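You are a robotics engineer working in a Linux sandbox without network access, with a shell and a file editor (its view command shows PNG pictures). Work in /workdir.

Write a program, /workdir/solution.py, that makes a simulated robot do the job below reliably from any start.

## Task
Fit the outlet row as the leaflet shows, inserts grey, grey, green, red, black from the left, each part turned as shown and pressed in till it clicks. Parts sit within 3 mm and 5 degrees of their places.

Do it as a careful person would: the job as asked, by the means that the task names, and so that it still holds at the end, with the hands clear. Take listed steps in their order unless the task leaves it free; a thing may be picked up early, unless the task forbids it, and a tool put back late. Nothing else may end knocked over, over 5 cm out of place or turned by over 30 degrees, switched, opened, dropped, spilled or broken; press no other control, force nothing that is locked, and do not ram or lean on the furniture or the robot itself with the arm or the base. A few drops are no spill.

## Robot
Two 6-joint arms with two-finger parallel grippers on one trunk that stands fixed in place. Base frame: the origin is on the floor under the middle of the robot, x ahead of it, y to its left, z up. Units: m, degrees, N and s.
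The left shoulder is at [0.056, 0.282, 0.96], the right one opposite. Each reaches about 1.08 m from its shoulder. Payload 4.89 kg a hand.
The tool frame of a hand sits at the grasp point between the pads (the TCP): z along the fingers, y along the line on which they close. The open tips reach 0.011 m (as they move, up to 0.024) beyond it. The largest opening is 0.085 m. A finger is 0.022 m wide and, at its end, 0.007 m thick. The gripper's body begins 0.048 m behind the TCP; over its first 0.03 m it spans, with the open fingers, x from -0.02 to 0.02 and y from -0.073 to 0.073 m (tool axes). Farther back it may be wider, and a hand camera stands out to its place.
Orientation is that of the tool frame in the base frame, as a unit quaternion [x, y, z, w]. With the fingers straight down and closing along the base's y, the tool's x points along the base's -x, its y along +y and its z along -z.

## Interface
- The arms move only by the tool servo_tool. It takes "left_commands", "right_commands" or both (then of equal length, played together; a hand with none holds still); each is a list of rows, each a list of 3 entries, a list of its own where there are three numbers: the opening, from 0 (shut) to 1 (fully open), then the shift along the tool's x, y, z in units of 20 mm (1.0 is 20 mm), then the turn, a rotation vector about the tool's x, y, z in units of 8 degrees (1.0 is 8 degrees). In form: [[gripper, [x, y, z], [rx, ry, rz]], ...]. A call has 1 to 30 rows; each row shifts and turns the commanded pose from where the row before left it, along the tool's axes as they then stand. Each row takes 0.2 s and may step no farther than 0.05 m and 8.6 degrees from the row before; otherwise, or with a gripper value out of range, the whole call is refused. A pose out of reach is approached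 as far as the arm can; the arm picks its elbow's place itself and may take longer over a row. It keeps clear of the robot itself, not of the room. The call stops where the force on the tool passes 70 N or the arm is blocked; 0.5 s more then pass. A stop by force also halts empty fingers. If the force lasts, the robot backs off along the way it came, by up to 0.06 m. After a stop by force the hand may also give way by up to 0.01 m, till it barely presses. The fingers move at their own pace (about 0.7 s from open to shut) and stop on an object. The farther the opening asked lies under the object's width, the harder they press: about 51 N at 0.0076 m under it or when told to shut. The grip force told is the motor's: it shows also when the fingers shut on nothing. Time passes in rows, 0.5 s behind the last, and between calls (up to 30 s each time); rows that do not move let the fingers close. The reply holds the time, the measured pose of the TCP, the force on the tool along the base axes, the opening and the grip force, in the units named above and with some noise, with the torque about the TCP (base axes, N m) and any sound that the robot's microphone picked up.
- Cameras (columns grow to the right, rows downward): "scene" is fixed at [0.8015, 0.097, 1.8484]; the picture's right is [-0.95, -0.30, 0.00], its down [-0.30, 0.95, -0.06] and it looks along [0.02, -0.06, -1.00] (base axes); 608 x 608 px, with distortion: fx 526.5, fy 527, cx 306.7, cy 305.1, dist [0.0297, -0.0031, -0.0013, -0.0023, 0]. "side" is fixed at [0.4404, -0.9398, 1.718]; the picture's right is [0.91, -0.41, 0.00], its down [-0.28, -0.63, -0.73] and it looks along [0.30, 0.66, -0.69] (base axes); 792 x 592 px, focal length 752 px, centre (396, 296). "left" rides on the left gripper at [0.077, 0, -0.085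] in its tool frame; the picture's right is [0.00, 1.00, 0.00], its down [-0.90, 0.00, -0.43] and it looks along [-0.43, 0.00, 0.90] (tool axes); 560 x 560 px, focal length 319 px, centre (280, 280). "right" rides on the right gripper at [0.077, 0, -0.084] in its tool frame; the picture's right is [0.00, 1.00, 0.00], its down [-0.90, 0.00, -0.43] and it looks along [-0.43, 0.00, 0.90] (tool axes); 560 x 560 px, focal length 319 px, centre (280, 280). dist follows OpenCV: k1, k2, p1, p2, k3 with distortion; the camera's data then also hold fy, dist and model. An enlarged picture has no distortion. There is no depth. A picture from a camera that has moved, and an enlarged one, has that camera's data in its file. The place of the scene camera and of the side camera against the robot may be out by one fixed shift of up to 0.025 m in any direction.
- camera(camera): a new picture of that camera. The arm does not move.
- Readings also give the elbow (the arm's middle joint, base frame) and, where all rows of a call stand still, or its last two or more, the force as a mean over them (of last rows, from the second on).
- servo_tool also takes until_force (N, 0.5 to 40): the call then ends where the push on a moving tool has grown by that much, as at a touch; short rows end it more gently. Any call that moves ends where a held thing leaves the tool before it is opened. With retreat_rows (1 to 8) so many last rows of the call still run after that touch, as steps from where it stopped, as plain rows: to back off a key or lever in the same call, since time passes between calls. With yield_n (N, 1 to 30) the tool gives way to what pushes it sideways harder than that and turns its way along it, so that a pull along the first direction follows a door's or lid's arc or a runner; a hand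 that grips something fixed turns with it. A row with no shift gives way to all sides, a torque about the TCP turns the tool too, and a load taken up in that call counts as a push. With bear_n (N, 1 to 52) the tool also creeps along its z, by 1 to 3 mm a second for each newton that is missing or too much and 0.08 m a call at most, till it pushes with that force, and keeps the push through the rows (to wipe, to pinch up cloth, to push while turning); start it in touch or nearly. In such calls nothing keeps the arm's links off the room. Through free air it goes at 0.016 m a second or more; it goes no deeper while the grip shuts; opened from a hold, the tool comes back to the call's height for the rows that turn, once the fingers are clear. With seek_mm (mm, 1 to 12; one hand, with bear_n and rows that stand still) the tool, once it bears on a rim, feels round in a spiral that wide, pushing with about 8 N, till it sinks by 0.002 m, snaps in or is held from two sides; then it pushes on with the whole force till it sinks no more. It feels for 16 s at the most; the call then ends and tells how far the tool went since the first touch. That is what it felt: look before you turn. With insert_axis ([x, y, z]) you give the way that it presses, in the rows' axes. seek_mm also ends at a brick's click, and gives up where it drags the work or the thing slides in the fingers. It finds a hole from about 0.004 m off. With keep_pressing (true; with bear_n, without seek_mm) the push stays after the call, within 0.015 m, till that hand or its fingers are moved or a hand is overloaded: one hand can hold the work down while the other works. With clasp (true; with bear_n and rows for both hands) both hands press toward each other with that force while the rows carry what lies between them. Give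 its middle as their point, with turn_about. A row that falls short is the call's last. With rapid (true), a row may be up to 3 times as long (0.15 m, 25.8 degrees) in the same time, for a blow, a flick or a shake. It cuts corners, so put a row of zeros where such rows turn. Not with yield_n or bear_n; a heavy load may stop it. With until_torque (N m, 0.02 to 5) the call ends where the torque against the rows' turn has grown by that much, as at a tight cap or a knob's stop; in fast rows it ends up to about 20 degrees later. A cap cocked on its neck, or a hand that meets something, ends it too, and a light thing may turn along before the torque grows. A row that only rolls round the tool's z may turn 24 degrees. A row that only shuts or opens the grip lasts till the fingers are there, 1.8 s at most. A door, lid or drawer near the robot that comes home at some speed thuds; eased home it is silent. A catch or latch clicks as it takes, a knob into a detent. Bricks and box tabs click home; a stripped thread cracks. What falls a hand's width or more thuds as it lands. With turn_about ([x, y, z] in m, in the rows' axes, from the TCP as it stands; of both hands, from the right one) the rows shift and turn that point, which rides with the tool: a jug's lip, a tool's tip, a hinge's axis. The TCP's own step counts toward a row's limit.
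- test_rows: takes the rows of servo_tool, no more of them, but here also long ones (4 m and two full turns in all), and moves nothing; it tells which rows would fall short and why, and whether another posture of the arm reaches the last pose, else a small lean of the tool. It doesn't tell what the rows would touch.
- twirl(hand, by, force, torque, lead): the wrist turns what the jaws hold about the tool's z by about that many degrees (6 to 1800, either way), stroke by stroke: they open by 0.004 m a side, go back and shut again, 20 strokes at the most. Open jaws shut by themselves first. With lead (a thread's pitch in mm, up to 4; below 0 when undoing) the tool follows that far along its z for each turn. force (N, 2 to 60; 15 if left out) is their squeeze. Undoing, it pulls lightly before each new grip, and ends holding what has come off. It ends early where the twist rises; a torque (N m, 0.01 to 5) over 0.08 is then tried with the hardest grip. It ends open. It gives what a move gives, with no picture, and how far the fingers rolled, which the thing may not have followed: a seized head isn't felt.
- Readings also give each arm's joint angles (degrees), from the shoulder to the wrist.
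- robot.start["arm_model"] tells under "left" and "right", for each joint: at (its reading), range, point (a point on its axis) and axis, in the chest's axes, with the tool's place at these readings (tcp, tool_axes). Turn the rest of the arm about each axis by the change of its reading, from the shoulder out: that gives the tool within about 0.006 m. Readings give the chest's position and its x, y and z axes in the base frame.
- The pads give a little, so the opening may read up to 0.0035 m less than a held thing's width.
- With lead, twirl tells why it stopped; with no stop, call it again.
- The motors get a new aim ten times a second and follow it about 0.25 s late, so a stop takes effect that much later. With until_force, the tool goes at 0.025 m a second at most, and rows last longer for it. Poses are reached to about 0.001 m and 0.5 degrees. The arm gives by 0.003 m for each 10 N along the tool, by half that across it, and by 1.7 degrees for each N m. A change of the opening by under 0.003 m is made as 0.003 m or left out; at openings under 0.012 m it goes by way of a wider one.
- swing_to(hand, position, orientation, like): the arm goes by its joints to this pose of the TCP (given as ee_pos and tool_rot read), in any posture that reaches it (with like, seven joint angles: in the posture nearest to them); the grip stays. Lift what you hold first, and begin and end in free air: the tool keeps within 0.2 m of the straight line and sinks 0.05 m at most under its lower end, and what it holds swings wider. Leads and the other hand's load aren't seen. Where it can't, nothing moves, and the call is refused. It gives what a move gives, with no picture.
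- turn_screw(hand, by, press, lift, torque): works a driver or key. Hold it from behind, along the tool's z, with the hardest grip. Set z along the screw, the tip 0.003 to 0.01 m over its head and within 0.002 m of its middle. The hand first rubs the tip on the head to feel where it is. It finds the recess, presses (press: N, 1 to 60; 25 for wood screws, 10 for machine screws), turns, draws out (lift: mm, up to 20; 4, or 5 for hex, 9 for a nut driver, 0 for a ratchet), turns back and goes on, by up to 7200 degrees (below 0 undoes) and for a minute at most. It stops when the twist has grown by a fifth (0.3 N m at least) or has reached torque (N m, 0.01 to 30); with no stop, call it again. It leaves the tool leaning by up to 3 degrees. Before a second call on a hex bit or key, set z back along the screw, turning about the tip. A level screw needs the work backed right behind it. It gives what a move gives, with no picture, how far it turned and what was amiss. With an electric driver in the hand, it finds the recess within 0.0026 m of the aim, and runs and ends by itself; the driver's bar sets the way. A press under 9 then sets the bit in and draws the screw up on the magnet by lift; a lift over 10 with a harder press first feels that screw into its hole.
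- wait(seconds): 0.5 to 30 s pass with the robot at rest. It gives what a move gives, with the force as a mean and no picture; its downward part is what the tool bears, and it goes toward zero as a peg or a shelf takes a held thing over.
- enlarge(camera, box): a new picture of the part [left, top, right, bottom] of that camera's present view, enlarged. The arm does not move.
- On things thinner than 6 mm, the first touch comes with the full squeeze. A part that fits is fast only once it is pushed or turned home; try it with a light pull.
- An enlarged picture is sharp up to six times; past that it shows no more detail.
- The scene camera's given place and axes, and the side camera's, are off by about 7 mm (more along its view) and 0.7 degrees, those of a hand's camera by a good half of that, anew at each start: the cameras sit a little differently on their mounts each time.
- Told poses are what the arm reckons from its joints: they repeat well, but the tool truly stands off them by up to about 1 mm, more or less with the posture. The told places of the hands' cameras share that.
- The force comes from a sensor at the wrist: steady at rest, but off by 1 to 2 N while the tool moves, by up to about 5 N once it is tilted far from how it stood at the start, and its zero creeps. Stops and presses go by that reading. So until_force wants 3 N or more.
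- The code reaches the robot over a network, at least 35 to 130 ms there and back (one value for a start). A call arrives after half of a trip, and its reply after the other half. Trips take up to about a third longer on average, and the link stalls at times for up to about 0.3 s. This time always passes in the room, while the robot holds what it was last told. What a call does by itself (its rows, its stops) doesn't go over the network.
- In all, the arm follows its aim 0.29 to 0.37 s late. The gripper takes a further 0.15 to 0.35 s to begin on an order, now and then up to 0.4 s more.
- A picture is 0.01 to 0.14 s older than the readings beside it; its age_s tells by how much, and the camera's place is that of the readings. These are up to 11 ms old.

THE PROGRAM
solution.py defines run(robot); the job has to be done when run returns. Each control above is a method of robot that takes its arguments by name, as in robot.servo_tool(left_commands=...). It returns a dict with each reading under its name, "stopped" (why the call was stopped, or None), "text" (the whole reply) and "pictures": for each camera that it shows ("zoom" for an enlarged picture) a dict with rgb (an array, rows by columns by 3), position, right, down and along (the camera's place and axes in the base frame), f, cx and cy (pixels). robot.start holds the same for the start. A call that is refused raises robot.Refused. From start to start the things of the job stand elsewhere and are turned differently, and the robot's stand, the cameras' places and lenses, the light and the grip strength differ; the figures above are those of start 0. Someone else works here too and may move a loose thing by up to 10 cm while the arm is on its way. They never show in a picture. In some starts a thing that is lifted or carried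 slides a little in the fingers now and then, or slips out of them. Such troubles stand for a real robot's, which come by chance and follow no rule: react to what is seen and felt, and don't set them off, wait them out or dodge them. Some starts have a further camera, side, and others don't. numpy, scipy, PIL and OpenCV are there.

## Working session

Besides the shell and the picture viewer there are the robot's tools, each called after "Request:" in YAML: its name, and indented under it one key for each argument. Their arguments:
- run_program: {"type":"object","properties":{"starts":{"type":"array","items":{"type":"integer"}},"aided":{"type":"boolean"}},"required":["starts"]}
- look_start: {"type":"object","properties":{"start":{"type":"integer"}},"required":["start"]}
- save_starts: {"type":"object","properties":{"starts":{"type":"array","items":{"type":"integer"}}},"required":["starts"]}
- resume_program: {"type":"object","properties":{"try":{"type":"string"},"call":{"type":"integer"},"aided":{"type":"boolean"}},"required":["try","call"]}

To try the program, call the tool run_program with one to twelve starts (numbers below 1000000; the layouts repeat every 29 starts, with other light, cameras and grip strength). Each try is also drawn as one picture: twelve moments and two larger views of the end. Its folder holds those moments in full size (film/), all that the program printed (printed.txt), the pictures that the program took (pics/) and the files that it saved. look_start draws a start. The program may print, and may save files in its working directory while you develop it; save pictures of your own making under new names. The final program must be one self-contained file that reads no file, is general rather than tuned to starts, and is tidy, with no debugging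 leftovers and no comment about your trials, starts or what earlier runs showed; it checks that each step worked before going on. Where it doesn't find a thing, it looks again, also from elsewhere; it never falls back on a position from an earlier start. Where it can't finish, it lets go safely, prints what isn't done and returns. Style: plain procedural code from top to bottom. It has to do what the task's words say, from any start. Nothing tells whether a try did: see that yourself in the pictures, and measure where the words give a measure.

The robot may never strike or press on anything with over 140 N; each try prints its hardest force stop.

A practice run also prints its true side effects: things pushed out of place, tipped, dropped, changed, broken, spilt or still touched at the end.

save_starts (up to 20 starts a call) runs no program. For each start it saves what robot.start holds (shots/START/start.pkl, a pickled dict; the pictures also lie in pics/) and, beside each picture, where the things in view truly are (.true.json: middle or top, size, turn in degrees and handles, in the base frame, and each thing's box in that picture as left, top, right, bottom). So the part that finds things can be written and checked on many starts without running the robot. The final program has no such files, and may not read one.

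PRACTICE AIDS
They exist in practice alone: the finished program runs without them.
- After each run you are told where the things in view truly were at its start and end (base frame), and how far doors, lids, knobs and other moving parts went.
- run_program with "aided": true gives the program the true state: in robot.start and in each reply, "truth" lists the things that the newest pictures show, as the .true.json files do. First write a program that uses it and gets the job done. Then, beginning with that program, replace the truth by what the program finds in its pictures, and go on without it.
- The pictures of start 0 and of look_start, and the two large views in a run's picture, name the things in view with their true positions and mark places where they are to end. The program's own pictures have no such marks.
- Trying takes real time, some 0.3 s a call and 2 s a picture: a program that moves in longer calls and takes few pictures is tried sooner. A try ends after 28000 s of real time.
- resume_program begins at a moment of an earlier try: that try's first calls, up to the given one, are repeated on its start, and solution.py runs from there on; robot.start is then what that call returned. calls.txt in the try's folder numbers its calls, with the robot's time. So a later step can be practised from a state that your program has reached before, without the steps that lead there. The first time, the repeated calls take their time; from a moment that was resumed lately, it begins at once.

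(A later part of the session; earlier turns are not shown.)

Request:
run_program:
  starts: [29,31,32,39,49,53]

```text
start 29: the program ran to its end; ended at 867 s after 484 calls; force stops 0; side effects: none; picture: runs/029_start29/film.png
truly, at the start (base frame, m): flush box middle [1.001, 0.244, 0.762], turned -96.0 degrees; flush box middle [0.675, 0.104, 0.762], turned -75.0 degrees; flush box middle [0.708, -0.006, 0.762], turned -87.0 degrees; flush box middle [0.689, -0.1, 0.762], turned -80.0 degrees; flush box middle [0.933, -0.259, 0.762], turned -88.0 degrees; power insert middle [0.683, 0.214, 0.758], turned -12.0 degrees; power insert middle [0.818, 0.414, 0.758], turned -102.0 degrees; charger insert middle [0.821, 0.302, 0.758], turned -68.0 degrees; aerial insert middle [0.976, 0.375, 0.761], turned 5.0 degrees; data insert middle [0.691, 0.377, 0.758], turned -57.0 degrees; network jack middle [0.727, -0.173, 0.748], turned -61.0 degrees; network jack middle [0.712, -0.225, 0.748], turned -85.0 degrees; five-way frame middle [0.95, 0.0, 0.746], turned -90.0 degrees; power cover middle [0.662, -0.421, 0.747], turned -92.0 degrees; power cover middle [0.803, -0.245, 0.747], turned 18.0 degrees; charger cover middle [0.715, -0.285, 0.747], turned -105.0 degrees
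truly, at the end (base frame, m): flush box middle [0.82, 0.142, 0.772], turned -90.0 degrees; flush box middle [0.82, 0.071, 0.772], turned -90.0 degrees; flush box middle [0.82, 0.0, 0.772], turned -90.0 degrees; flush box middle [0.82, -0.071, 0.772], turned -90.0 degrees; flush box middle [0.82, -0.142, 0.772], turned -90.0 degrees; power insert middle [0.82, 0.142, 0.786], turned -90.0 degrees; power insert middle [0.82, 0.071, 0.786], turned -90.0 degrees; charger insert middle [0.82, 0.0, 0.786], turned -90.0 degrees; aerial insert middle [0.82, -0.071, 0.789], turned -91.0 degrees; data insert middle [0.82, -0.142, 0.786], turned -90.0 degrees; network jack middle [0.82, -0.132, 0.807], turned -89.0 degrees; network jack middle [0.82, -0.153, 0.807], turned -90.0 degrees; five-way frame middle [0.82, 0.0, 0.803], turned -90.0 degrees; power cover middle [0.82, 0.071, 0.805], turned -89.0 degrees; power cover middle [0.82, 0.142, 0.805], turned -89.0 degrees; charger cover middle [0.82, 0.0, 0.805], turned -89.0 degrees
18 fitted

start 31: the program ran to its end; ended at 800 s after 479 calls; force stops 0; side effects: none; picture: runs/029_start31/film.png
truly, at the start (base frame, m): flush box middle [0.943, 0.245, 0.762], turned -94.0 degrees; flush box middle [0.696, 0.148, 0.762], turned -82.0 degrees; flush box middle [0.682, 0.03, 0.762], turned -79.0 degrees; flush box middle [0.678, -0.081, 0.762], turned -74.0 degrees; flush box middle [0.942, -0.272, 0.762], turned -85.0 degrees; power insert middle [0.73, 0.252, 0.758], turned 7.0 degrees; power insert middle [0.835, 0.4, 0.758], turned -87.0 degrees; charger insert middle [0.825, 0.262, 0.758], turned -93.0 degrees; aerial insert middle [0.951, 0.36, 0.761], turned -25.0 degrees; data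 insert middle [0.707, 0.379, 0.758], turned -83.0 degrees; network jack middle [0.811, -0.24, 0.748], turned -112.0 degrees; network jack middle [0.707, -0.164, 0.748], turned -99.0 degrees; five-way frame middle [0.955, -0.011, 0.746], turned -90.0 degrees; power cover middle [0.736, -0.442, 0.747], turned -118.0 degrees; power cover middle [0.81, -0.307, 0.747], turned -19.0 degrees; charger cover middle [0.724, -0.295, 0.747], turned -81.0 degrees
truly, at the end (base frame, m): flush box middle [0.82, 0.142, 0.772], turned -90.0 degrees; flush box middle [0.82, 0.071, 0.772], turned -90.0 degrees; flush box middle [0.82, 0.0, 0.772], turned -90.0 degrees; flush box middle [0.82, -0.071, 0.772], turned -90.0 degrees; flush box middle [0.82, -0.142, 0.772], turned -90.0 degrees; power insert middle [0.82, 0.142, 0.786], turned -90.0 degrees; power insert middle [0.82, 0.071, 0.786], turned -90.0 degrees; charger insert middle [0.82, 0.0, 0.786], turned -90.0 degrees; aerial insert middle [0.82, -0.071, 0.789], turned -90.0 degrees; data insert middle [0.82, -0.142, 0.786], turned -90.0 degrees; network jack middle [0.82, -0.132, 0.807], turned -90.0 degrees; network jack middle [0.82, -0.153, 0.807], turned -90.0 degrees; five-way frame middle [0.82, 0.0, 0.803], turned -90.0 degrees; power cover middle [0.82, 0.071, 0.805], turned -90.0 degrees; power cover middle [0.82, 0.142, 0.805], turned -90.0 degrees; charger cover middle [0.82, 0.0, 0.805], turned -91.0 degrees
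18 fitted

start 32: the program ran to its end; ended at 985 s after 643 calls; force stops 0; side effects: none; picture: runs/029_start32/film.png
truly, at the start (base frame, m): flush box middle [0.949, 0.237, 0.762], turned -89.0 degrees; flush box middle [0.696, 0.091, 0.762], turned -81.0 degrees; flush box middle [0.708, 0.0, 0.762], turned -90.0 degrees; flush box middle [0.681, -0.103, 0.762], turned -86.0 degrees; flush box middle [0.951, -0.276, 0.762], turned -83.0 degrees; power insert middle [0.727, 0.28, 0.758], turned -16.0 degrees; power insert middle [0.814, 0.426, 0.758], turned -50.0 degrees; charger insert middle [0.838, 0.311, 0.758], turned -102.0 degrees; aerial insert middle [0.978, 0.365, 0.761], turned 41.0 degrees; data insert middle [0.678, 0.4, 0.758], turned -76.0 degrees; network jack middle [0.826, -0.095, 0.748], turned -99.0 degrees; network jack middle [0.769, -0.288, 0.748], turned -75.0 degrees; five-way frame middle [0.951, -0.009, 0.746], turned -89.0 degrees; power cover middle [0.699, -0.392, 0.747], turned -51.0 degrees; power cover middle [0.825, -0.28, 0.747], turned -1.0 degrees; charger cover middle [0.688, -0.304, 0.747], turned -92.0 degrees
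truly, at the end (base frame, m): flush box middle [0.82, 0.142, 0.772], turned -90.0 degrees; flush box middle [0.82, 0.071, 0.772], turned -90.0 degrees; flush box middle [0.82, 0.0, 0.772], turned -90.0 degrees; flush box middle [0.82, -0.071, 0.772], turned -90.0 degrees; flush box middle [0.82, -0.142, 0.772], turned -90.0 degrees; power insert middle [0.82, 0.142, 0.786], turned -90.0 degrees; power insert middle [0.82, 0.071, 0.786], turned -90.0 degrees; charger insert middle [0.82, 0.0, 0.786], turned -90.0 degrees; aerial insert middle [0.82, -0.071, 0.789], turned -90.0 degrees; data insert middle [0.82, -0.142, 0.786], turned -90.0 degrees; network jack middle [0.82, -0.132, 0.807], turned -90.0 degrees; network jack middle [0.82, -0.153, 0.807], turned -90.0 degrees; five-way frame middle [0.82, 0.0, 0.803], turned -90.0 degrees; power cover middle [0.82, 0.071, 0.807], turned -91.0 degrees; power cover middle [0.82, 0.142, 0.805], turned -90.0 degrees; charger cover middle [0.688, -0.304, 0.747], turned -92.0 degrees
14 fitted

start 39: the program ran to its end; ended at 990 s after 574 calls; force stops 0; side effects: none; picture: runs/029_start39/film.png
truly, at the start (base frame, m): flush box middle [0.943, 0.244, 0.762], turned -110.0 degrees; flush box middle [0.69, 0.148, 0.762], turned -100.0 degrees; flush box middle [0.706, -0.013, 0.762], turned -89.0 degrees; flush box middle [0.673, -0.106, 0.762], turned -97.0 degrees; flush box middle [0.955, -0.264, 0.762], turned -93.0 degrees; power insert middle [0.693, 0.261, 0.758], turned -11.0 degrees; power insert middle [0.836, 0.409, 0.758], turned -95.0 degrees; charger insert middle [0.809, 0.234, 0.758], turned -118.0 degrees; aerial insert middle [0.95, 0.357, 0.761], turned 12.0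 degrees; data insert middle [0.71, 0.404, 0.758], turned -117.0 degrees; network jack middle [0.647, -0.184, 0.748], turned -82.0 degrees; network jack middle [0.699, -0.203, 0.748], turned -102.0 degrees; five-way frame middle [0.946, -0.011, 0.746], turned -88.0 degrees; power cover middle [0.795, -0.409, 0.747], turned -100.0 degrees; power cover middle [0.852, -0.288, 0.747], turned -5.0 degrees; charger cover middle [0.748, -0.288, 0.747], turned -79.0 degrees
truly, at the end (base frame, m): flush box middle [0.82, 0.142, 0.772], turned -90.0 degrees; flush box middle [0.82, 0.071, 0.772], turned -90.0 degrees; flush box middle [0.82, 0.0, 0.772], turned -90.0 degrees; flush box middle [0.82, -0.071, 0.772], turned -90.0 degrees; flush box middle [0.82, -0.142, 0.772], turned -90.0 degrees; power insert middle [0.82, 0.142, 0.786], turned -90.0 degrees; power insert middle [0.82, 0.071, 0.786], turned -90.0 degrees; charger insert middle [0.82, 0.0, 0.786], turned -90.0 degrees; aerial insert middle [0.82, -0.071, 0.789], turned -90.0 degrees; data insert middle [0.82, -0.142, 0.786], turned -90.0 degrees; network jack middle [0.82, -0.132, 0.807], turned -90.0 degrees; network jack middle [0.82, -0.153, 0.807], turned -90.0 degrees; five-way frame middle [0.82, 0.0, 0.803], turned -90.0 degrees; power cover middle [0.82, 0.071, 0.805], turned -90.0 degrees; power cover middle [0.82, 0.142, 0.805], turned -90.0 degrees; charger cover middle [0.82, 0.0, 0.805], turned -90.0 degrees
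18 fitted

start 49: the program ran to its end; ended at 878 s after 515 calls; force stops 0; side effects: none; picture: runs/029_start49/film.png
truly, at the start (base frame, m): flush box middle [0.954, 0.256, 0.762], turned -81.0 degrees; flush box middle [0.672, 0.105, 0.762], turned -100.0 degrees; flush box middle [0.7, -0.009, 0.762], turned -105.0 degrees; flush box middle [0.697, -0.116, 0.762], turned -79.0 degrees; flush box middle [0.933, -0.28, 0.762], turned -97.0 degrees; power insert middle [0.688, 0.263, 0.758], turned -23.0 degrees; power insert middle [0.876, 0.421, 0.758], turned -81.0 degrees; charger insert middle [0.834, 0.282, 0.758], turned -89.0 degrees; aerial insert middle [0.998, 0.354, 0.761], turned 20.0 degrees; data insert middle [0.688, 0.413, 0.758], turned -99.0 degrees; network jack middle [0.751, -0.234, 0.748], turned -93.0 degrees; network jack middle [0.833, -0.221, 0.748], turned -82.0 degrees; five-way frame middle [0.948, -0.009, 0.746], turned -91.0 degrees; power cover middle [0.727, -0.41, 0.747], turned -56.0 degrees; power cover middle [0.849, -0.286, 0.747], turned 0.0 degrees; charger cover middle [0.737, -0.295, 0.747], turned -99.0 degrees
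truly, at the end (base frame, m): flush box middle [0.82, 0.142, 0.772], turned -90.0 degrees; flush box middle [0.82, 0.071, 0.772], turned -90.0 degrees; flush box middle [0.82, 0.0, 0.772], turned -90.0 degrees; flush box middle [0.82, -0.071, 0.772], turned -90.0 degrees; flush box middle [0.82, -0.142, 0.772], turned -90.0 degrees; power insert middle [0.82, 0.142, 0.786], turned -90.0 degrees; power insert middle [0.82, 0.071, 0.786], turned -90.0 degrees; charger insert middle [0.82, 0.0, 0.786], turned -90.0 degrees; aerial insert middle [0.82, -0.071, 0.789], turned -90.0 degrees; data insert middle [0.82, -0.142, 0.786], turned -90.0 degrees; network jack middle [0.82, -0.132, 0.807], turned -90.0 degrees; network jack middle [0.82, -0.153, 0.807], turned -90.0 degrees; five-way frame middle [0.82, 0.0, 0.803], turned -90.0 degrees; power cover middle [0.82, 0.071, 0.805], turned -89.0 degrees; power cover middle [0.82, 0.142, 0.805], turned -90.0 degrees; charger cover middle [0.82, 0.0, 0.805], turned -91.0 degrees
18 fitted

start 53: the program ran to its end; ended at 525 s after 281 calls; force stops 0; side effects: none; picture: runs/029_start53/film.png
truly, at the start (base frame, m): flush box middle [0.864, 0.247, 0.762], turned -110.0 degrees; flush box middle [0.706, 0.089, 0.762], turned -96.0 degrees; flush box middle [0.665, -0.015, 0.762], turned -84.0 degrees; flush box middle [0.696, -0.113, 0.762], turned -82.0 degrees; flush box middle [0.919, -0.255, 0.762], turned -83.0 degrees; power insert middle [0.718, 0.303, 0.758], turned 1.0 degrees; power insert middle [0.818, 0.374, 0.758], turned -95.0 degrees; charger insert middle [0.697, 0.205, 0.758], turned -77.0 degrees; aerial insert middle [0.919, 0.362, 0.761], turned 9.0 degrees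; data insert middle [0.676, 0.414, 0.758], turned -74.0 degrees; network jack middle [0.813, -0.132, 0.748], turned -94.0 degrees; network jack middle [0.708, -0.233, 0.748], turned -72.0 degrees; five-way frame middle [0.938, -0.013, 0.746], turned -89.0 degrees; power cover middle [0.717, -0.405, 0.747], turned -65.0 degrees; power cover middle [0.828, -0.319, 0.747], turned -26.0 degrees; charger cover middle [0.711, -0.307, 0.747], turned -112.0 degrees
truly, at the end (base frame, m): flush box middle [0.864, 0.247, 0.762], turned -110.0 degrees; flush box middle [0.817, 0.0, 0.798], turned -90.0 degrees; flush box middle [0.657, 0.0, 0.762], turned -90.0 degrees; flush box middle [0.696, -0.113, 0.762], turned -82.0 degrees; flush box middle [0.919, -0.255, 0.762], turned -83.0 degrees; power insert middle [0.718, 0.303, 0.758], turned 1.0 degrees; power insert middle [0.818, 0.374, 0.758], turned -95.0 degrees; charger insert middle [0.697, 0.205, 0.758], turned -77.0 degrees; aerial insert middle [0.919, 0.362, 0.761], turned 9.0 degrees; data insert middle [0.676, 0.414, 0.758], turned -74.0 degrees; network jack middle [0.82, -0.24, 0.748], turned -90.0 degrees; network jack middle [0.708, -0.233, 0.748], turned -72.0 degrees; five-way frame middle [0.938, -0.013, 0.746], turned -89.0 degrees; power cover middle [0.717, -0.405, 0.747], turned -65.0 degrees; power cover middle [0.828, -0.319, 0.747], turned -26.0 degrees; charger cover middle [0.711, -0.307, 0.747], turned -112.0 degrees
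0 fitted
```

```bash
cd /workdir && ls && wc -l src/* dev/* && cat build.sh && ls runs | tail -20
```

```text
build.sh
dev
mont.py
pics
runs
shots
solution.py
src
start0
  169 src/a_model.py
  152 src/b_motion.py
  161 src/c_vision.py
  207 src/d_find.py
  312 src/e_handle.py
  179 src/f_fit.py
   52 dev/ba.py
   41 dev/ba2.py
    7 dev/ba3.pkl
   28 dev/e1.py
   23 dev/e10.py
   32 dev/e11.py
   31 dev/e12.py
   13 dev/e13.py
   40 dev/e14.py
   47 dev/e15.py
   43 dev/e2.py
   21 dev/e3.py
   16 dev/e4.py
   14 dev/e5.py
   39 dev/e6.py
   32 dev/e7.py
   20 dev/e8.py
   31 dev/e9.py
   36 dev/geo.py
   57 dev/hooks.py
   20 dev/kin.py
   11 dev/last.py
   47 dev/lib0.py
   24 dev/main.py
   40 dev/off.py
   11 dev/showlog.py
 1956 total
#!/bin/bash
# build.sh dev/eN.py [snapfile]
cd /workdir
cat src/*.py dev/hooks.py > solution.py
if [ -n "$2" ]; then python - "$2" >> solution.py <<'P'
import sys,base64,zlib,re
print("STATE=(%s,%r)"%(re.search(r'snap(\d+)',sys.argv[1]).group(1),base64.b64encode(zlib.compress(open(sys.argv[1],'rb').read())).decode()))
P
else echo "STATE=None" >> solution.py; fi
cat $1 >> solution.py
python -m pyflakes solution.py 2>/dev/null | grep -v -E "redefinition|imported but" ; python -c "import ast;ast.parse(open('solution.py').read())"
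015_start1
016_start1
017_start1
018_start1
019_start1
020_start1
021_start1
022_start1
023_start1
024_start1
025_start1
026_start1
027_start1
028_start1
029_start29
029_start31
029_start32
029_start39
029_start49
029_start53
```

```bash
cd /workdir && cat src/a_model.py src/b_motion.py
```

```text
"""Fit the outlet row as the leaflet shows: boxes, inserts, jacks, frame, covers.

Lengths are in mm and angles in degrees; poses are 4 x 4 matrices in the base frame.
A part's origin is the middle of its underside and its x runs along the finished row.
"""
import itertools
import re
from collections import Counter

import cv2
import numpy as np
from numpy.linalg import inv, norm
from scipy.optimize import least_squares
from scipy.spatial.transform import Rotation


# ---------------------------------------------------------------- poses

def shift(x=0.0, y=0.0, z=0.0):
    pose = np.eye(4)
    pose[:3, 3] = x, y, z
    return pose


def twist(move, rotation):
    pose = shift(*move)
    pose[:3, :3] = Rotation.from_rotvec(rotation, degrees=True).as_matrix()
    return pose


def turn(x=0.0, y=0.0, z=0.0):
    return twist((0, 0, 0), (x, y, z))


def placed(pose, points):
    return np.asarray(points, float) @ pose[:3, :3].T + pose[:3, 3]


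def offset(start, end):
    """Shift and rotation vector from one pose to another, in the first one's axes."""
    step = inv(start) @ end
    return step[:3, 3], Rotation.from_matrix(step[:3, :3]).as_rotvec(degrees=True)


def heading(pose):
    return np.degrees(np.arctan2(pose[1, 0], pose[0, 0]))


def apart(a, b):
    return norm(a[:2, 3] - b[:2, 3])


def block(xs, ys, zs):
    return np.array(list(itertools.product(xs, ys, zs)), float)


# ---------------------------------------------------------------- the parts
# An edge sample is x, y, z, the outward normal's x and y, a tone and a wall. The tone is 1 where
# the outside is the brighter, -1 where it is the darker and 0 where it may be either. A wall is
# the height of the face below the edge (below 0 in a hole): where it shows, its foot is the outline.

def rectangle(width, depth, z, tone, x=0.0, y=0.0):
    samples = []
    for nx, ny in ((1, 0), (0, 1), (-1, 0), (0, -1)):
        side = depth if nx else width
        for s in np.linspace(-0.42, 0.42, int(np.clip(side / 4, 3, 40))) * side:
            samples.append([x + nx * width / 2 - ny * s, y + ny * depth / 2 + nx * s, z, nx, ny, tone, 0])
    return np.array(samples)


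def circle(diameter, z, tone, x=0.0, y=0.0):
    angles = np.linspace(0, 2 * np.pi, 12 if diameter < 20 else 24, endpoint=False)
    return np.array([[x + np.cos(a) * diameter / 2, y + np.sin(a) * diameter / 2, z,
                      np.cos(a), np.sin(a), tone, 0] for a in angles])


def both(shape, *size, x=0.0, y=0.0):
    return np.vstack([shape(*size, x, y), shape(*size, -x, -y)])


def moved(edges, x=0.0, z=0.0):
    return edges + [x, 0, z, 0, 0, 0, 0]


def walled(edges, wall):
    return edges + [0, 0, 0, 0, 0, 0, wall]


SLOT_X = [-142.0, -71.0, 0.0, 71.0, 142.0]
POCKET_X = [-10.5, 10.5]
ROW = ["grey", "grey", "green", "red", "black"]
PANEL_TOP = 51.7
STEPS = ([("box", None, SLOT_X[slot]) for slot in (2, 1, 3, 0, 4)]
         + [("insert", colour, x) for colour, x in zip(ROW, SLOT_X)]
         + [("jack", None, SLOT_X[4] + x) for x in POCKET_X]
         + [("frame", None, 0.0)]
         + [("cover", colour, x) for colour, x in zip(ROW, SLOT_X)])
# The panel's top plate, as strips (x, y, width, depth) round its five openings.
STRIPS = ([(x, 0, 31, 110) for x in (-189.5, 189.5)] + [(x + 35.5, 0, 7, 110) for x in SLOT_X[:-1]]
          + [(0, y, 410, 23) for y in (-43.5, 43.5)])

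BOARD = np.vstack([rectangle(409.8, 110.1, PANEL_TOP, -1),
                   both(circle, 7.5, PANEL_TOP, 1, x=195, y=45),
                   both(circle, 7.5, PANEL_TOP, 1, x=195, y=-45)])
OPENING = rectangle(63.9, 63.9, PANEL_TOP, 1)

SIZE = {"panel": (410, 110, PANEL_TOP), "box": (69.3, 69.3, 44), "insert": (69, 69, 36.6),
        "jack": (15, 17, 16.2), "frame": (367, 83, 12.4), "cover": (55, 55, 13.3)}
OUTLINE = {
    "panel": np.vstack([BOARD] + [moved(OPENING, x) for x in SLOT_X]),
    "box": np.vstack([rectangle(68.9, 68.9, 44, 0), rectangle(57.2, 57.2, 44, 0)]),
    "insert": np.vstack([rectangle(68.9, 68.9, 27.7, 0), rectangle(55.5, 55.5, 27.7, 1),
                         both(rectangle, 14, 3, 27.7, 1, y=31), both(rectangle, 3, 14, 27.7, 1, x=31)]),
    "jack": np.vstack([rectangle(15, 17, 16.2, 0), rectangle(11.7, 9.1, 16.2, 1)]),
    "frame": np.vstack([rectangle(366.6, 82.3, 12.4, 0)] + [rectangle(56.2, 56.2, 12.4, 0, x) for x in SLOT_X]),
    "cover": walled(rectangle(54.8, 54.8, 13.3, -1), 13.3)}
# What tells the inserts, and the covers that go on them, apart and shows how they are turned.
MARKS = {
    "insert": {"grey": both(circle, 6, 30.3, 1, x=9.5),
               "green": both(rectangle, 11.6, 4.4, 37, 1, y=9),
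               "red": both(circle, 6.7, 41.8, 1, x=12.5),
               "black": both(rectangle, 15.4, 17.4, 36.4, 0, x=10.5)},
    "cover": {"grey": np.vstack([both(circle, 5.9, 2.2, 1, x=9.5), walled(circle(36, 13.3, 1), -5.5)]),
              "green": walled(both(rectangle, 14.8, 7.9, 13.3, 1, y=9), -1.7),
              "red": walled(both(circle, 14, 13.3, 1, x=12.5), -5.5),
              "black": walled(both(rectangle, 17, 19, 13.3, 1, x=10.5), -5.5)}}


def edges_of(part):
    kind = part["kind"]
    return np.vstack([OUTLINE[kind], MARKS[kind][part["colour"]]]) if kind in MARKS else OUTLINE[kind]


def corners_of(part):
    width, depth, height = SIZE[part["kind"]]
    return placed(part["pose"], block((-width / 2, width / 2), (-depth / 2, depth / 2), (0, height)))


# ---------------------------------------------------------------- the hands

SIDE = {"left": 1, "right": -1}
OTHER = {"left": "right", "right": "left"}
DOWN = turn(y=180)
FULL_OPENING = 85.0
LENS = np.array([77.0, 0.0, -85.0])
LENS_AXIS = np.array([-0.43, 0.0, 0.903])


def tip(opening):
    """How far the fingertips reach beyond the TCP."""
    return np.interp(opening, (0, 22, 45, 55, 69, 80, 85), (24.3, 24.4, 22.3, 20.5, 17.2, 13.3, 11.0))


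def hand_blocks(opening):
    """Convex pieces of the fingers and the palm, as corner points in the tool frame."""
    inner, end = opening / 2, tip(opening)
    pieces = [block((-20, 20), (-38, 38), (-80, -53))]
    for side in (1, -1):
        knuckle = block((-14, 14), (side * (inner + 3), side * (inner + 31)), (end - 58, end - 46))
        pieces += [block((-11, 11), (side * inner, side * (inner + 8)), (end - 38, end)),
                   np.vstack([knuckle, block((-11, 11), (side * inner, side * (inner + 10)), (end - 32,))]),
                   np.vstack([knuckle, block((-20, 20), (side * 10, side * 68), (-80,))])]
    return pieces


def hand_points(opening):
    """Points all over the hand, its camera included, in the tool frame."""
    pieces = hand_blocks(opening) + [block((62, 92), (-20, 20), (-105, -78)), block((-65, 40), (-38, 38), (-110, -80))]
    return np.vstack([np.linspace(a, b, 9) for piece in pieces for a, b in itertools.combinations(piece, 2)])

# ---------------------------------------------------------------- moving

class Trouble(Exception):
    """A step did not go as it should."""


cell = {}


def begin(robot):
    cell.clear()
    cell.update(robot=robot, start=robot.start, reply=robot.start, jaws={}, mount={}, lens={}, panel={},
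                to_do=list(STEPS), loose=[], fitted=[], load=None, latched=False)
    for hand in SIDE:
        cell["jaws"][hand] = FULL_OPENING
        cell["mount"][hand] = np.eye(4)
        cell["lens"][hand] = inv(tool(hand)) @ told_lens(robot.start["pictures"][hand])


def ask(control, **arguments):
    """Call the robot, and listen whether the part in work snaps in or pops out again."""
    try:
        reply = getattr(cell["robot"], control)(**arguments)
    except cell["robot"].Refused as refusal:
        raise Trouble(f"the robot refused a call: {refusal}")
    for row in reply["text"].split("\n"):
        for sound in re.findall("snap|click|pop", row) if row.startswith("heard") else []:
            cell["latched"] = sound != "pop"
    return reply


def tool(hand):
    pose = shift(*np.multiply(cell["reply"][hand + "_ee_pos"], 1000))
    pose[:3, :3] = Rotation.from_quat(cell["reply"][hand + "_tool_rot"]).as_matrix()
    return pose


def opening(hand):
    return cell["reply"][hand + "_grip_width"] * 1000


def joints_for(hand, pose, angles=None):
    """Joint angles that reach the pose with the elbow still bent, or None."""
    model = cell["start"]["arm_model"][hand]
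    chest = shift(*np.multiply(cell["start"]["chest position"], 1000))
    axes, points = np.array(model["axis"]), np.array(model["point"]) * 1000
    home = shift(*np.multiply(model["tcp"], 1000))
    home[:3, :3] = np.transpose(model["tool_axes"])
    low, high = np.transpose(model["range"])
    angles = np.array(model["at"] if angles is None else angles, float)
    for _ in range(25):
        link, lines, pivots = chest, [], []
        turns = Rotation.from_rotvec(axes * (angles - model["at"])[:, None], degrees=True).as_matrix()
        for axis, point, rotation in zip(axes, points, turns):
            lines.append(link[:3, :3] @ axis)
            pivots.append(placed(link, point))
            joint = shift(*(point - rotation @ point))
            joint[:3, :3] = rotation
            link = link @ joint
        now = link @ home
        spin = Rotation.from_matrix(pose[:3, :3] @ now[:3, :3].T).as_rotvec()
        error = np.r_[pose[:3, 3] - now[:3, 3], 300 * spin]
        if norm(error) < 0.5:
            return angles if angles[3] > 14 and abs(angles[6]) < high[6] - 5 else None
        slope = np.hstack([np.cross(lines, now[:3, 3] - np.array(pivots)), 300 * np.array(lines)]).T
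        step = np.degrees(slope.T @ np.linalg.solve(slope @ slope.T + 10 * np.eye(6), error))
        angles = np.clip(angles + step * min(1, 25 / np.abs(step).max()), low, high)
    return None


def reachable(hand, *poses):
    return all(joints_for(hand, pose) is not None for pose in poses)


def servo(hand, poses, **options):
    """Play one row for each pose. Tells whether a force that was asked for ended the call."""
    rows = []
    for last, pose in zip([tool(hand)] + poses, poses):
        move, rotation = offset(last, pose)
        rows.append([cell["jaws"][hand] / FULL_OPENING, (move / 20).tolist(), (rotation / 8).tolist()])
    cell["reply"] = ask("servo_tool", **{hand + "_commands": rows}, **options)
    stop = cell["reply"]["stopped"] or ""
    if "left the tool" in stop:
        if cell["load"]:
            cell["load"] = None
            raise Trouble("the part slipped out of the fingers")
    elif stop and "as was asked" not in stop and "bear_n" not in options:
        raise Trouble(stop)
    return "as was asked" in stop


def line(start, end, step=40.0):
    """Evenly spaced poses after start up to end; the wrist turns through the base's heading."""
    swing = heading(end @ DOWN) - heading(start @ DOWN)
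    lean = Rotation.from_matrix((turn(z=swing) @ start)[:3, :3].T @ end[:3, :3]).as_rotvec(degrees=True)
    way = end[:3, 3] - start[:3, 3]
    count = max(1, int(np.ceil(max(norm(way) / step, (abs(swing) + norm(lean)) / 8))))
    poses = []
    for share in np.arange(1, count + 1) / count:
        pose = turn(z=swing * share) @ start @ turn(*lean * share)
        pose[:3, 3] = start[:3, 3] + way * share
        poses.append(pose)
    return poses


def go(hand, *stations, jaws=None, step=40.0):
    """Move through free air by way of the stations and come to rest at the last."""
    if jaws is not None:
        cell["jaws"][hand] = float(np.clip(jaws, 0, FULL_OPENING))
    poses = [tool(hand)]
    for station in stations:
        poses += line(poses[-1], station, step)
    poses = poses[1:] + [poses[-1]]
    for first in range(0, len(poses), 30):
        servo(hand, poses[first:first + 30])


def set_jaws(hand, jaws):
    cell["jaws"][hand] = float(np.clip(jaws, 0, FULL_OPENING))
    servo(hand, [tool(hand)] * 3)


def line_up(hand, goal, within=0.8, twisted=0.8):
    """Go to a pose nearby and take out the error that the arm leaves over."""
    go(hand, goal, step=25)
    for _ in range(5):
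        move, rotation = offset(tool(hand), goal)
        miss = goal[:3, :3] @ move
        if norm(miss[:2]) < within and abs(miss[2]) < 1.5 and norm(rotation[:2]) < 0.7 and abs(rotation[2]) < twisted:
            return
        go(hand, tool(hand) @ twist(move * (0.7 if norm(move) < 1 else 1), rotation))
    if norm(offset(tool(hand), goal)[0]) > 3:
        raise Trouble("the arm does not get there")


def sink(hand, depth, force=4.0, step=2.0):
    """Move straight down by the depth, or till the force is met; tells whether it was."""
    return servo(hand, line(tool(hand), shift(z=-depth) @ tool(hand), max(step, depth / 29)), until_force=force)


def rise(hand, height, jaws=None):
    """Go straight up, also out of a push that the arm has given way to."""
    goal = tool(hand)[2, 3] + height
    for _ in range(3):
        if goal - tool(hand)[2, 3] > 3:
            go(hand, shift(z=goal - tool(hand)[2, 3]) @ tool(hand), jaws=jaws, step=25)


def park_pose(hand):
    return shift(520, SIDE[hand] * 430, 1000) @ DOWN
```

```bash
cd /workdir && cat src/f_fit.py dev/main.py dev/hooks.py
```

```text
# ---------------------------------------------------------------- fitting

# A part's underside above the bench when it is home, how far above that it first meets what takes
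# it, and how far above it rests before it is pressed.
SEAT = {"box": 9.8, "insert": 27.9, "jack": 58.2, "frame": 56.2, "cover": 58.2}
ENTRY = {"box": 42.0, "insert": 26.2, "jack": 6.2, "frame": 13.0, "cover": 10.4}
PROUD = {"box": 1.3, "insert": 1.3, "jack": 4.4, "frame": 1.3, "cover": 1.3}
MOST_LEAN = {"box": 25, "insert": 20, "jack": 10, "frame": 30, "cover": 10}


def receiver(kind, x):
    """The edges that show where a part goes, in the panel's frame."""
    slot = min(SLOT_X, key=lambda slot: abs(slot - x))
    if kind == "box":
        empty = [step[2] for step in cell["to_do"] if step[0] == "box"]
        return np.vstack([BOARD] + [moved(OPENING, x) if x in empty else moved(OUTLINE["box"], x, SEAT["box"]) for x in SLOT_X])
    if kind == "insert":
        return moved(OUTLINE["box"], slot, SEAT["box"])
    if kind == "jack":
        return moved(edges_of({"kind": "insert", "colour": "black"}), slot, SEAT["insert"])
    if kind == "frame":
        return np.vstack([moved(edges_of({"kind": "insert", "colour": colour}), x, SEAT["insert"]) for colour, x in zip(ROW, SLOT_X)])
    return moved(OUTLINE["frame"], 0, SEAT["frame"])


def see_goal(goal):
    """Where the held part has to go, as seen by the camera that also sees it in the fingers."""
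    hand, part, held = (cell["load"][key] for key in ("hand", "part", "held"))
    kind, nominal = part["kind"], cell["panel"][hand] @ goal
    width = {"box": 90, "frame": 180}.get(kind, 44)
    view = look_closely(hand, placed(nominal, block((-width, width), (-50, 50), (ENTRY[kind],))))
    if kind == "frame":
        bars = [block((-184, 184), (y - 7, y + 7), (0, 12.4)) for y in (-34.8, 34.8)]
        bars += [block((x - 7.5, x + 7.5), (-41, 41), (0, 12.4)) for x in np.arange(-177.5, 178, 71)]
        for bar in bars:
            hide(view, placed(tool(hand) @ held, bar))
    else:
        hide(view, corners_of({**part, "pose": tool(hand) @ held}))
    edges = moved(receiver(kind, goal[0, 3]), -goal[0, 3], -goal[2, 3])
    edges = edges[in_sight(view, placed(nominal, edges[:, :3]))]
    if len(edges) < 12:
        return nominal
    pose = fit(view, edges, nominal, LYING if kind == "jack" else (10, 10, 0.05, 0.01, 0.01, 0.01), 2.5)
    note("goal", vec(np.r_[offset(nominal, pose)][[0, 1, 5]], 2), round(support(view, edges, pose), 2))
    return pose if apart(pose, nominal) < 2.5 else nominal


def put_in(goal):
    """Lower the held part into its place, feeling for the way in where it meets the rim, and let go."""
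    hand, part, grip = (cell["load"][key] for key in ("hand", "part", "grip"))
    kind, nominal = part["kind"], cell["panel"][hand] @ goal
    above = shift(z=max(ENTRY[kind] + 28, carry_height(hand) - nominal[2, 3])) @ nominal @ grip["pose"]
    for _ in range(3):
        go(hand, above)
        see_held()
        end = see_goal(goal)
        aim = end @ inv(cell["load"]["held"])
        line_up(hand, shift(z=ENTRY[kind] + 4) @ aim, 0.45, 0.25 if kind in ("insert", "frame") else 0.6)
        sink(hand, ENTRY[kind] + 6, 5)
        short = tool(hand)[2, 3] - aim[2, 3]
        note("left over", round(short, 1), "of", ENTRY[kind], vec(np.r_[offset(aim, tool(hand))]))
        if kind == "jack" or short > ENTRY[kind] - 2.5 or short > 16:
            servo(hand, [tool(hand)] * 3, bear_n=40 if kind == "jack" else 10, seek_mm=3, insert_axis=(-tool(hand)[2, :3]).tolist())
            short = tool(hand)[2, 3] - aim[2, 3]
            note("left over", round(short, 1), vec(tool(hand)[:3, 3] - aim[:3, 3]))
        if cell["latched"] or short < ENTRY[kind] - (1.2 if kind == "jack" else 2.5):
            let_go(30)
            part["pose"] = shift(z=PROUD[kind]) @ end
            return hand
        rise(hand, 15)
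    raise Trouble(f"the {kind} does not go in")


def straighten(hand, part, goal):
    """Turn an insert that lies in its box square with the row; once latched it would stay askew and bar the frame."""
    for _ in range(5):
        seen = inspect(hand, "insert", part["pose"], [part["colour"]])
        if not seen:
            return hand
        part["pose"] = seen["pose"]
        askew = heading(inv(cell["panel"][hand] @ goal) @ part["pose"])
        note("askew", round(askew, 2))
        if abs(askew) < 0.45 or cell["latched"]:
            break
        hand = drag(hand, part, part["pose"] @ turn(z=-askew))
    return hand


def press(hand, part):
    """Press the part, ever harder, till it clicks."""
    hand, excess = touch(hand, part)
    heights = [tool(hand)[2, 3]]
    if excess > 2.5:
        part["pose"] = shift(z=excess) @ part["pose"]
        raise Trouble(f"the {part['kind']} does not lie in its place")
    for force in (18, 28, 38, 46, 52):
        if not cell["latched"]:
            servo(hand, [tool(hand)] * 4, bear_n=force)
            heights.append(tool(hand)[2, 3])
    rise(hand, SIZE[part["kind"]][2] - pressing_point(part)[1][2, 3] + 30)
    note("press", hand, vec(excess + np.array(heights) - heights[0]), "click" if cell["latched"] else "NO CLICK")


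def find(kind, colour, goal):
    """The loose part of this kind that is nearest to the goal."""
    search([(kind, colour)], tool(hand_at_work()))
    parts = [part for part in cell["loose"] if (part["kind"], part["colour"]) == (kind, colour)]
    if not parts:
        raise Trouble(f"no {kind} was found")
    return min(parts, key=lambda part: apart(part["pose"], cell["panel"]["left"] @ goal))


def hand_at_work():
    return max(SIDE, key=lambda hand: apart(tool(hand), park_pose(hand)))


def bring(part, goal):
    """Take the part to its place, first making it easier to get at if need be. Gives the hand that did."""
    kind = part["kind"]
    for _ in range(4):
        covered = on_bench(part) and gap_to_panel(part) < 1
        way = None if covered else plan(part, goal, MOST_LEAN[kind])
        if way:
            note("direct", way[0], way[1]["lean"], fmt(way[2] @ way[1]["pose"] @ DOWN))
            pick(way[0], part, *way[1:])
            return put_in(goal)
        if not on_bench(part) and apart(part["pose"], cell["panel"]["left"] @ goal) < 5:
            return hand_at_work()
        if covered or not relay(part, goal):
            slide_clear(part)
    raise Trouble(f"the {kind} cannot be brought to its place")


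def fit_next():
    """Fit the part that is next in turn, or raise Trouble."""
    for part in [part for part in cell["loose"] if part["kind"] == "jack" and in_tunnel(part)]:
        fish_out(part)
    kind, colour, x = cell["to_do"][0]
    goal = shift(x, 0, SEAT[kind])
    part = find(kind, colour, goal)
    cell["latched"] = False
    hand = bring(part, goal)
    if kind == "insert":
        hand = straighten(hand, part, goal)
    if not cell["latched"]:
        press(hand, part)
    if not cell["latched"]:
        # Parts that look alike may each latch in one place only: offer it the next one.
        if kind in ("insert", "jack") and [step[:2] for step in cell["to_do"][1:2]] == [(kind, colour)]:
            cell["to_do"][:2] = cell["to_do"][1::-1]
            part["pose"] = shift(z=-PROUD[kind]) @ part["pose"]
        raise Trouble(f"the {kind} did not click")
    forget(part)
    cell["fitted"].append({**part, "pose": cell["panel"][hand] @ goal})
    cell["to_do"].pop(0)


def back_off():
    """After trouble: set down what is held, and bring the hand up clear of the work."""
    hand = hand_at_work()
    if cell["load"]:
        rise(hand, max(10, carry_height(hand) - (tool(hand) @ cell["load"]["held"])[2, 3]))
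        set_aside()
    elif cell["reply"][hand + "_gripper_force"] > 5 and opening(hand) > 5:
        set_jaws(hand, opening(hand) + 6)
    rise(hand, carry_height(hand) + 30 - tool(hand)[2, 3])


def prepare():
    """Measure the panel with each hand and map the loose parts."""
    for hand in SIDE:
        go(hand, park_pose(hand))
    for hand in SIDE:
        measure_panel(hand)
        survey(hand, SURVEY)
        go(hand, park_pose(hand))
    search(list(missing()), cell["panel"]["left"])
def run(robot):
    robot=Counting(robot); VERB[0]=False
    try:
        if STATE: restore(robot)
        else:
            begin(robot); TAG[0]='prep'; prepare()
            dbg('missing',dict(missing()),*[fmt(cell['panel'][h]) for h in SIDE])
        fails=0
        while cell['to_do'] and fails<5 and len(cell['fitted'])<STOP:
            step=cell['to_do'][0]; snap(str(step)); TAG[0]=str(step)
            try:
                fit_next(); fails=0
            except Trouble as t:
                fails+=1; dbg('TROUBLE',CALLS[0],len(LOG),t)
                for _ in range(3):
                    try: back_off(); break
                    except Trouble as t: dbg('TROUBLE2',t)
        for h in SIDE: travel(h,park_pose(h))
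        dbg('END',len(cell['fitted']),'fitted'); print(len(cell['fitted']),'fitted')
    except Trouble as t:
        dbg('FATAL',t)
    finally:
        save()
STOP=99

# ======== development hooks
import pickle, copy
DBG=open('dbg.txt','w')
def dbg(*a):
    print(*a,file=DBG,flush=True)
LOG=[]; TAG=['']
_view_of=view_of
def view_of(picture,hand):
    LOG.append(dict(tag=TAG[0],cam=hand,pic=picture,read={k:v for k,v in cell['reply'].items() if k not in('pictures','truth')},mount=cell['mount'][hand].copy()))
    return _view_of(picture,hand)
_servo=servo
VERB=[True]
def servo(hand,poses,**o):
    try:
        return _servo(hand,poses,**o)
    finally:
        r=cell['reply'];m,ro=offset(poses[-1],tool(hand));A=poses[-1][:3,:3]
        extra=[l[:260] for l in r['text'].split('\n') if not l.startswith(('left_','right_','chest','time_s','left joints','right joints'))]
        extra=[l for l in extra if not l.startswith('heard: snap')]
        extra=[('TOUCH' if 'as was asked' in l and 'heard' not in l else l) for l in extra]
        if VERB[0] or [e for e in extra if e!='TOUCH']: dbg(f"   {CALLS[0]} {r['time_s']:.0f}s {hand[0]}",vec(tool(hand)[:3,3]),*(('e',vec(A@m),vec(A@ro)) if not o else ()),'F',vec(r[hand+'_ft_force']),'w',round(opening(hand),1),round(r[hand+'_gripper_force']),*(o.items() if o else ()),*extra)
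def vec(v,n=1): return '['+' '.join(f'{a:.{n}f}' for a in v)+']'
def save():
    pickle.dump(LOG,open('log.pkl','wb'))
def fmt(p): return f"{vec(p[:3,3])} yaw {heading(p):.1f}"+(f" tilt {vec(np.degrees(p[:2,2]))}" if p[2,2]<.99999 else '')

def note(*a): dbg(' ',*a)
def true_of(part,things=None):
    T=things or TRUTH[0]
    c=[t for t in T if part['kind'] in t['name']]
    if not c: return ''
    t=min(c,key=lambda t:np.hypot(t['centre'][0]*1000-part['pose'][0,3],t['centre'][1]*1000-part['pose'][1,3]))
    return f"{t['name']} d {np.round(part['pose'][:2,3]-np.multiply(t['centre'][:2],1000),1)} dyaw {(heading(part['pose'])-t['yaw']+180)%360-180:.1f}"
TRUTH=[[]]
import base64,zlib
CALLS=[0]
class Counting:
    def __init__(s,r): s._r=r; s.start=r.start; s.Refused=r.Refused
    def __getattr__(s,n):
        f=getattr(s._r,n)
        def g(*a,**k):
            x=f(*a,**k); CALLS[0]+=1
            if x.get('truth'):
                t=x['truth']; TRUTH[0]=t['things'] if isinstance(t,dict) else t
            return x
        return g
def snap(name=''):
    d={k:v for k,v in cell.items() if k not in('robot','reply','start')}
    st=dict(cell['start']); st['pictures']={h:{**st['pictures'][h],'rgb':np.zeros((560,1,1),np.uint8)} for h in SIDE}; st.pop('truth',None)
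    d['start']=st; d['reply']={k:v for k,v in cell['reply'].items() if k not in('pictures','truth')}
    pickle.dump(d,open(f'snap{CALLS[0]}.pkl','wb')); dbg('SNAP',CALLS[0],name)
def restore(robot):
    cell.clear(); cell.update(pickle.loads(zlib.decompress(base64.b64decode(STATE[1])))); cell['robot']=robot; CALLS[0]=STATE[0]
def show_truth(name,near=None):
    for t in TRUTH[0]:
        if name in t['name'] and (near is None or np.hypot(t['centre'][0]*1000-near[0,3],t['centre'][1]*1000-near[1,3])<40): dbg('  TRUE',t['name'],t['centre'],t['yaw'],t['tilt'],t['foot_top_z'])
```

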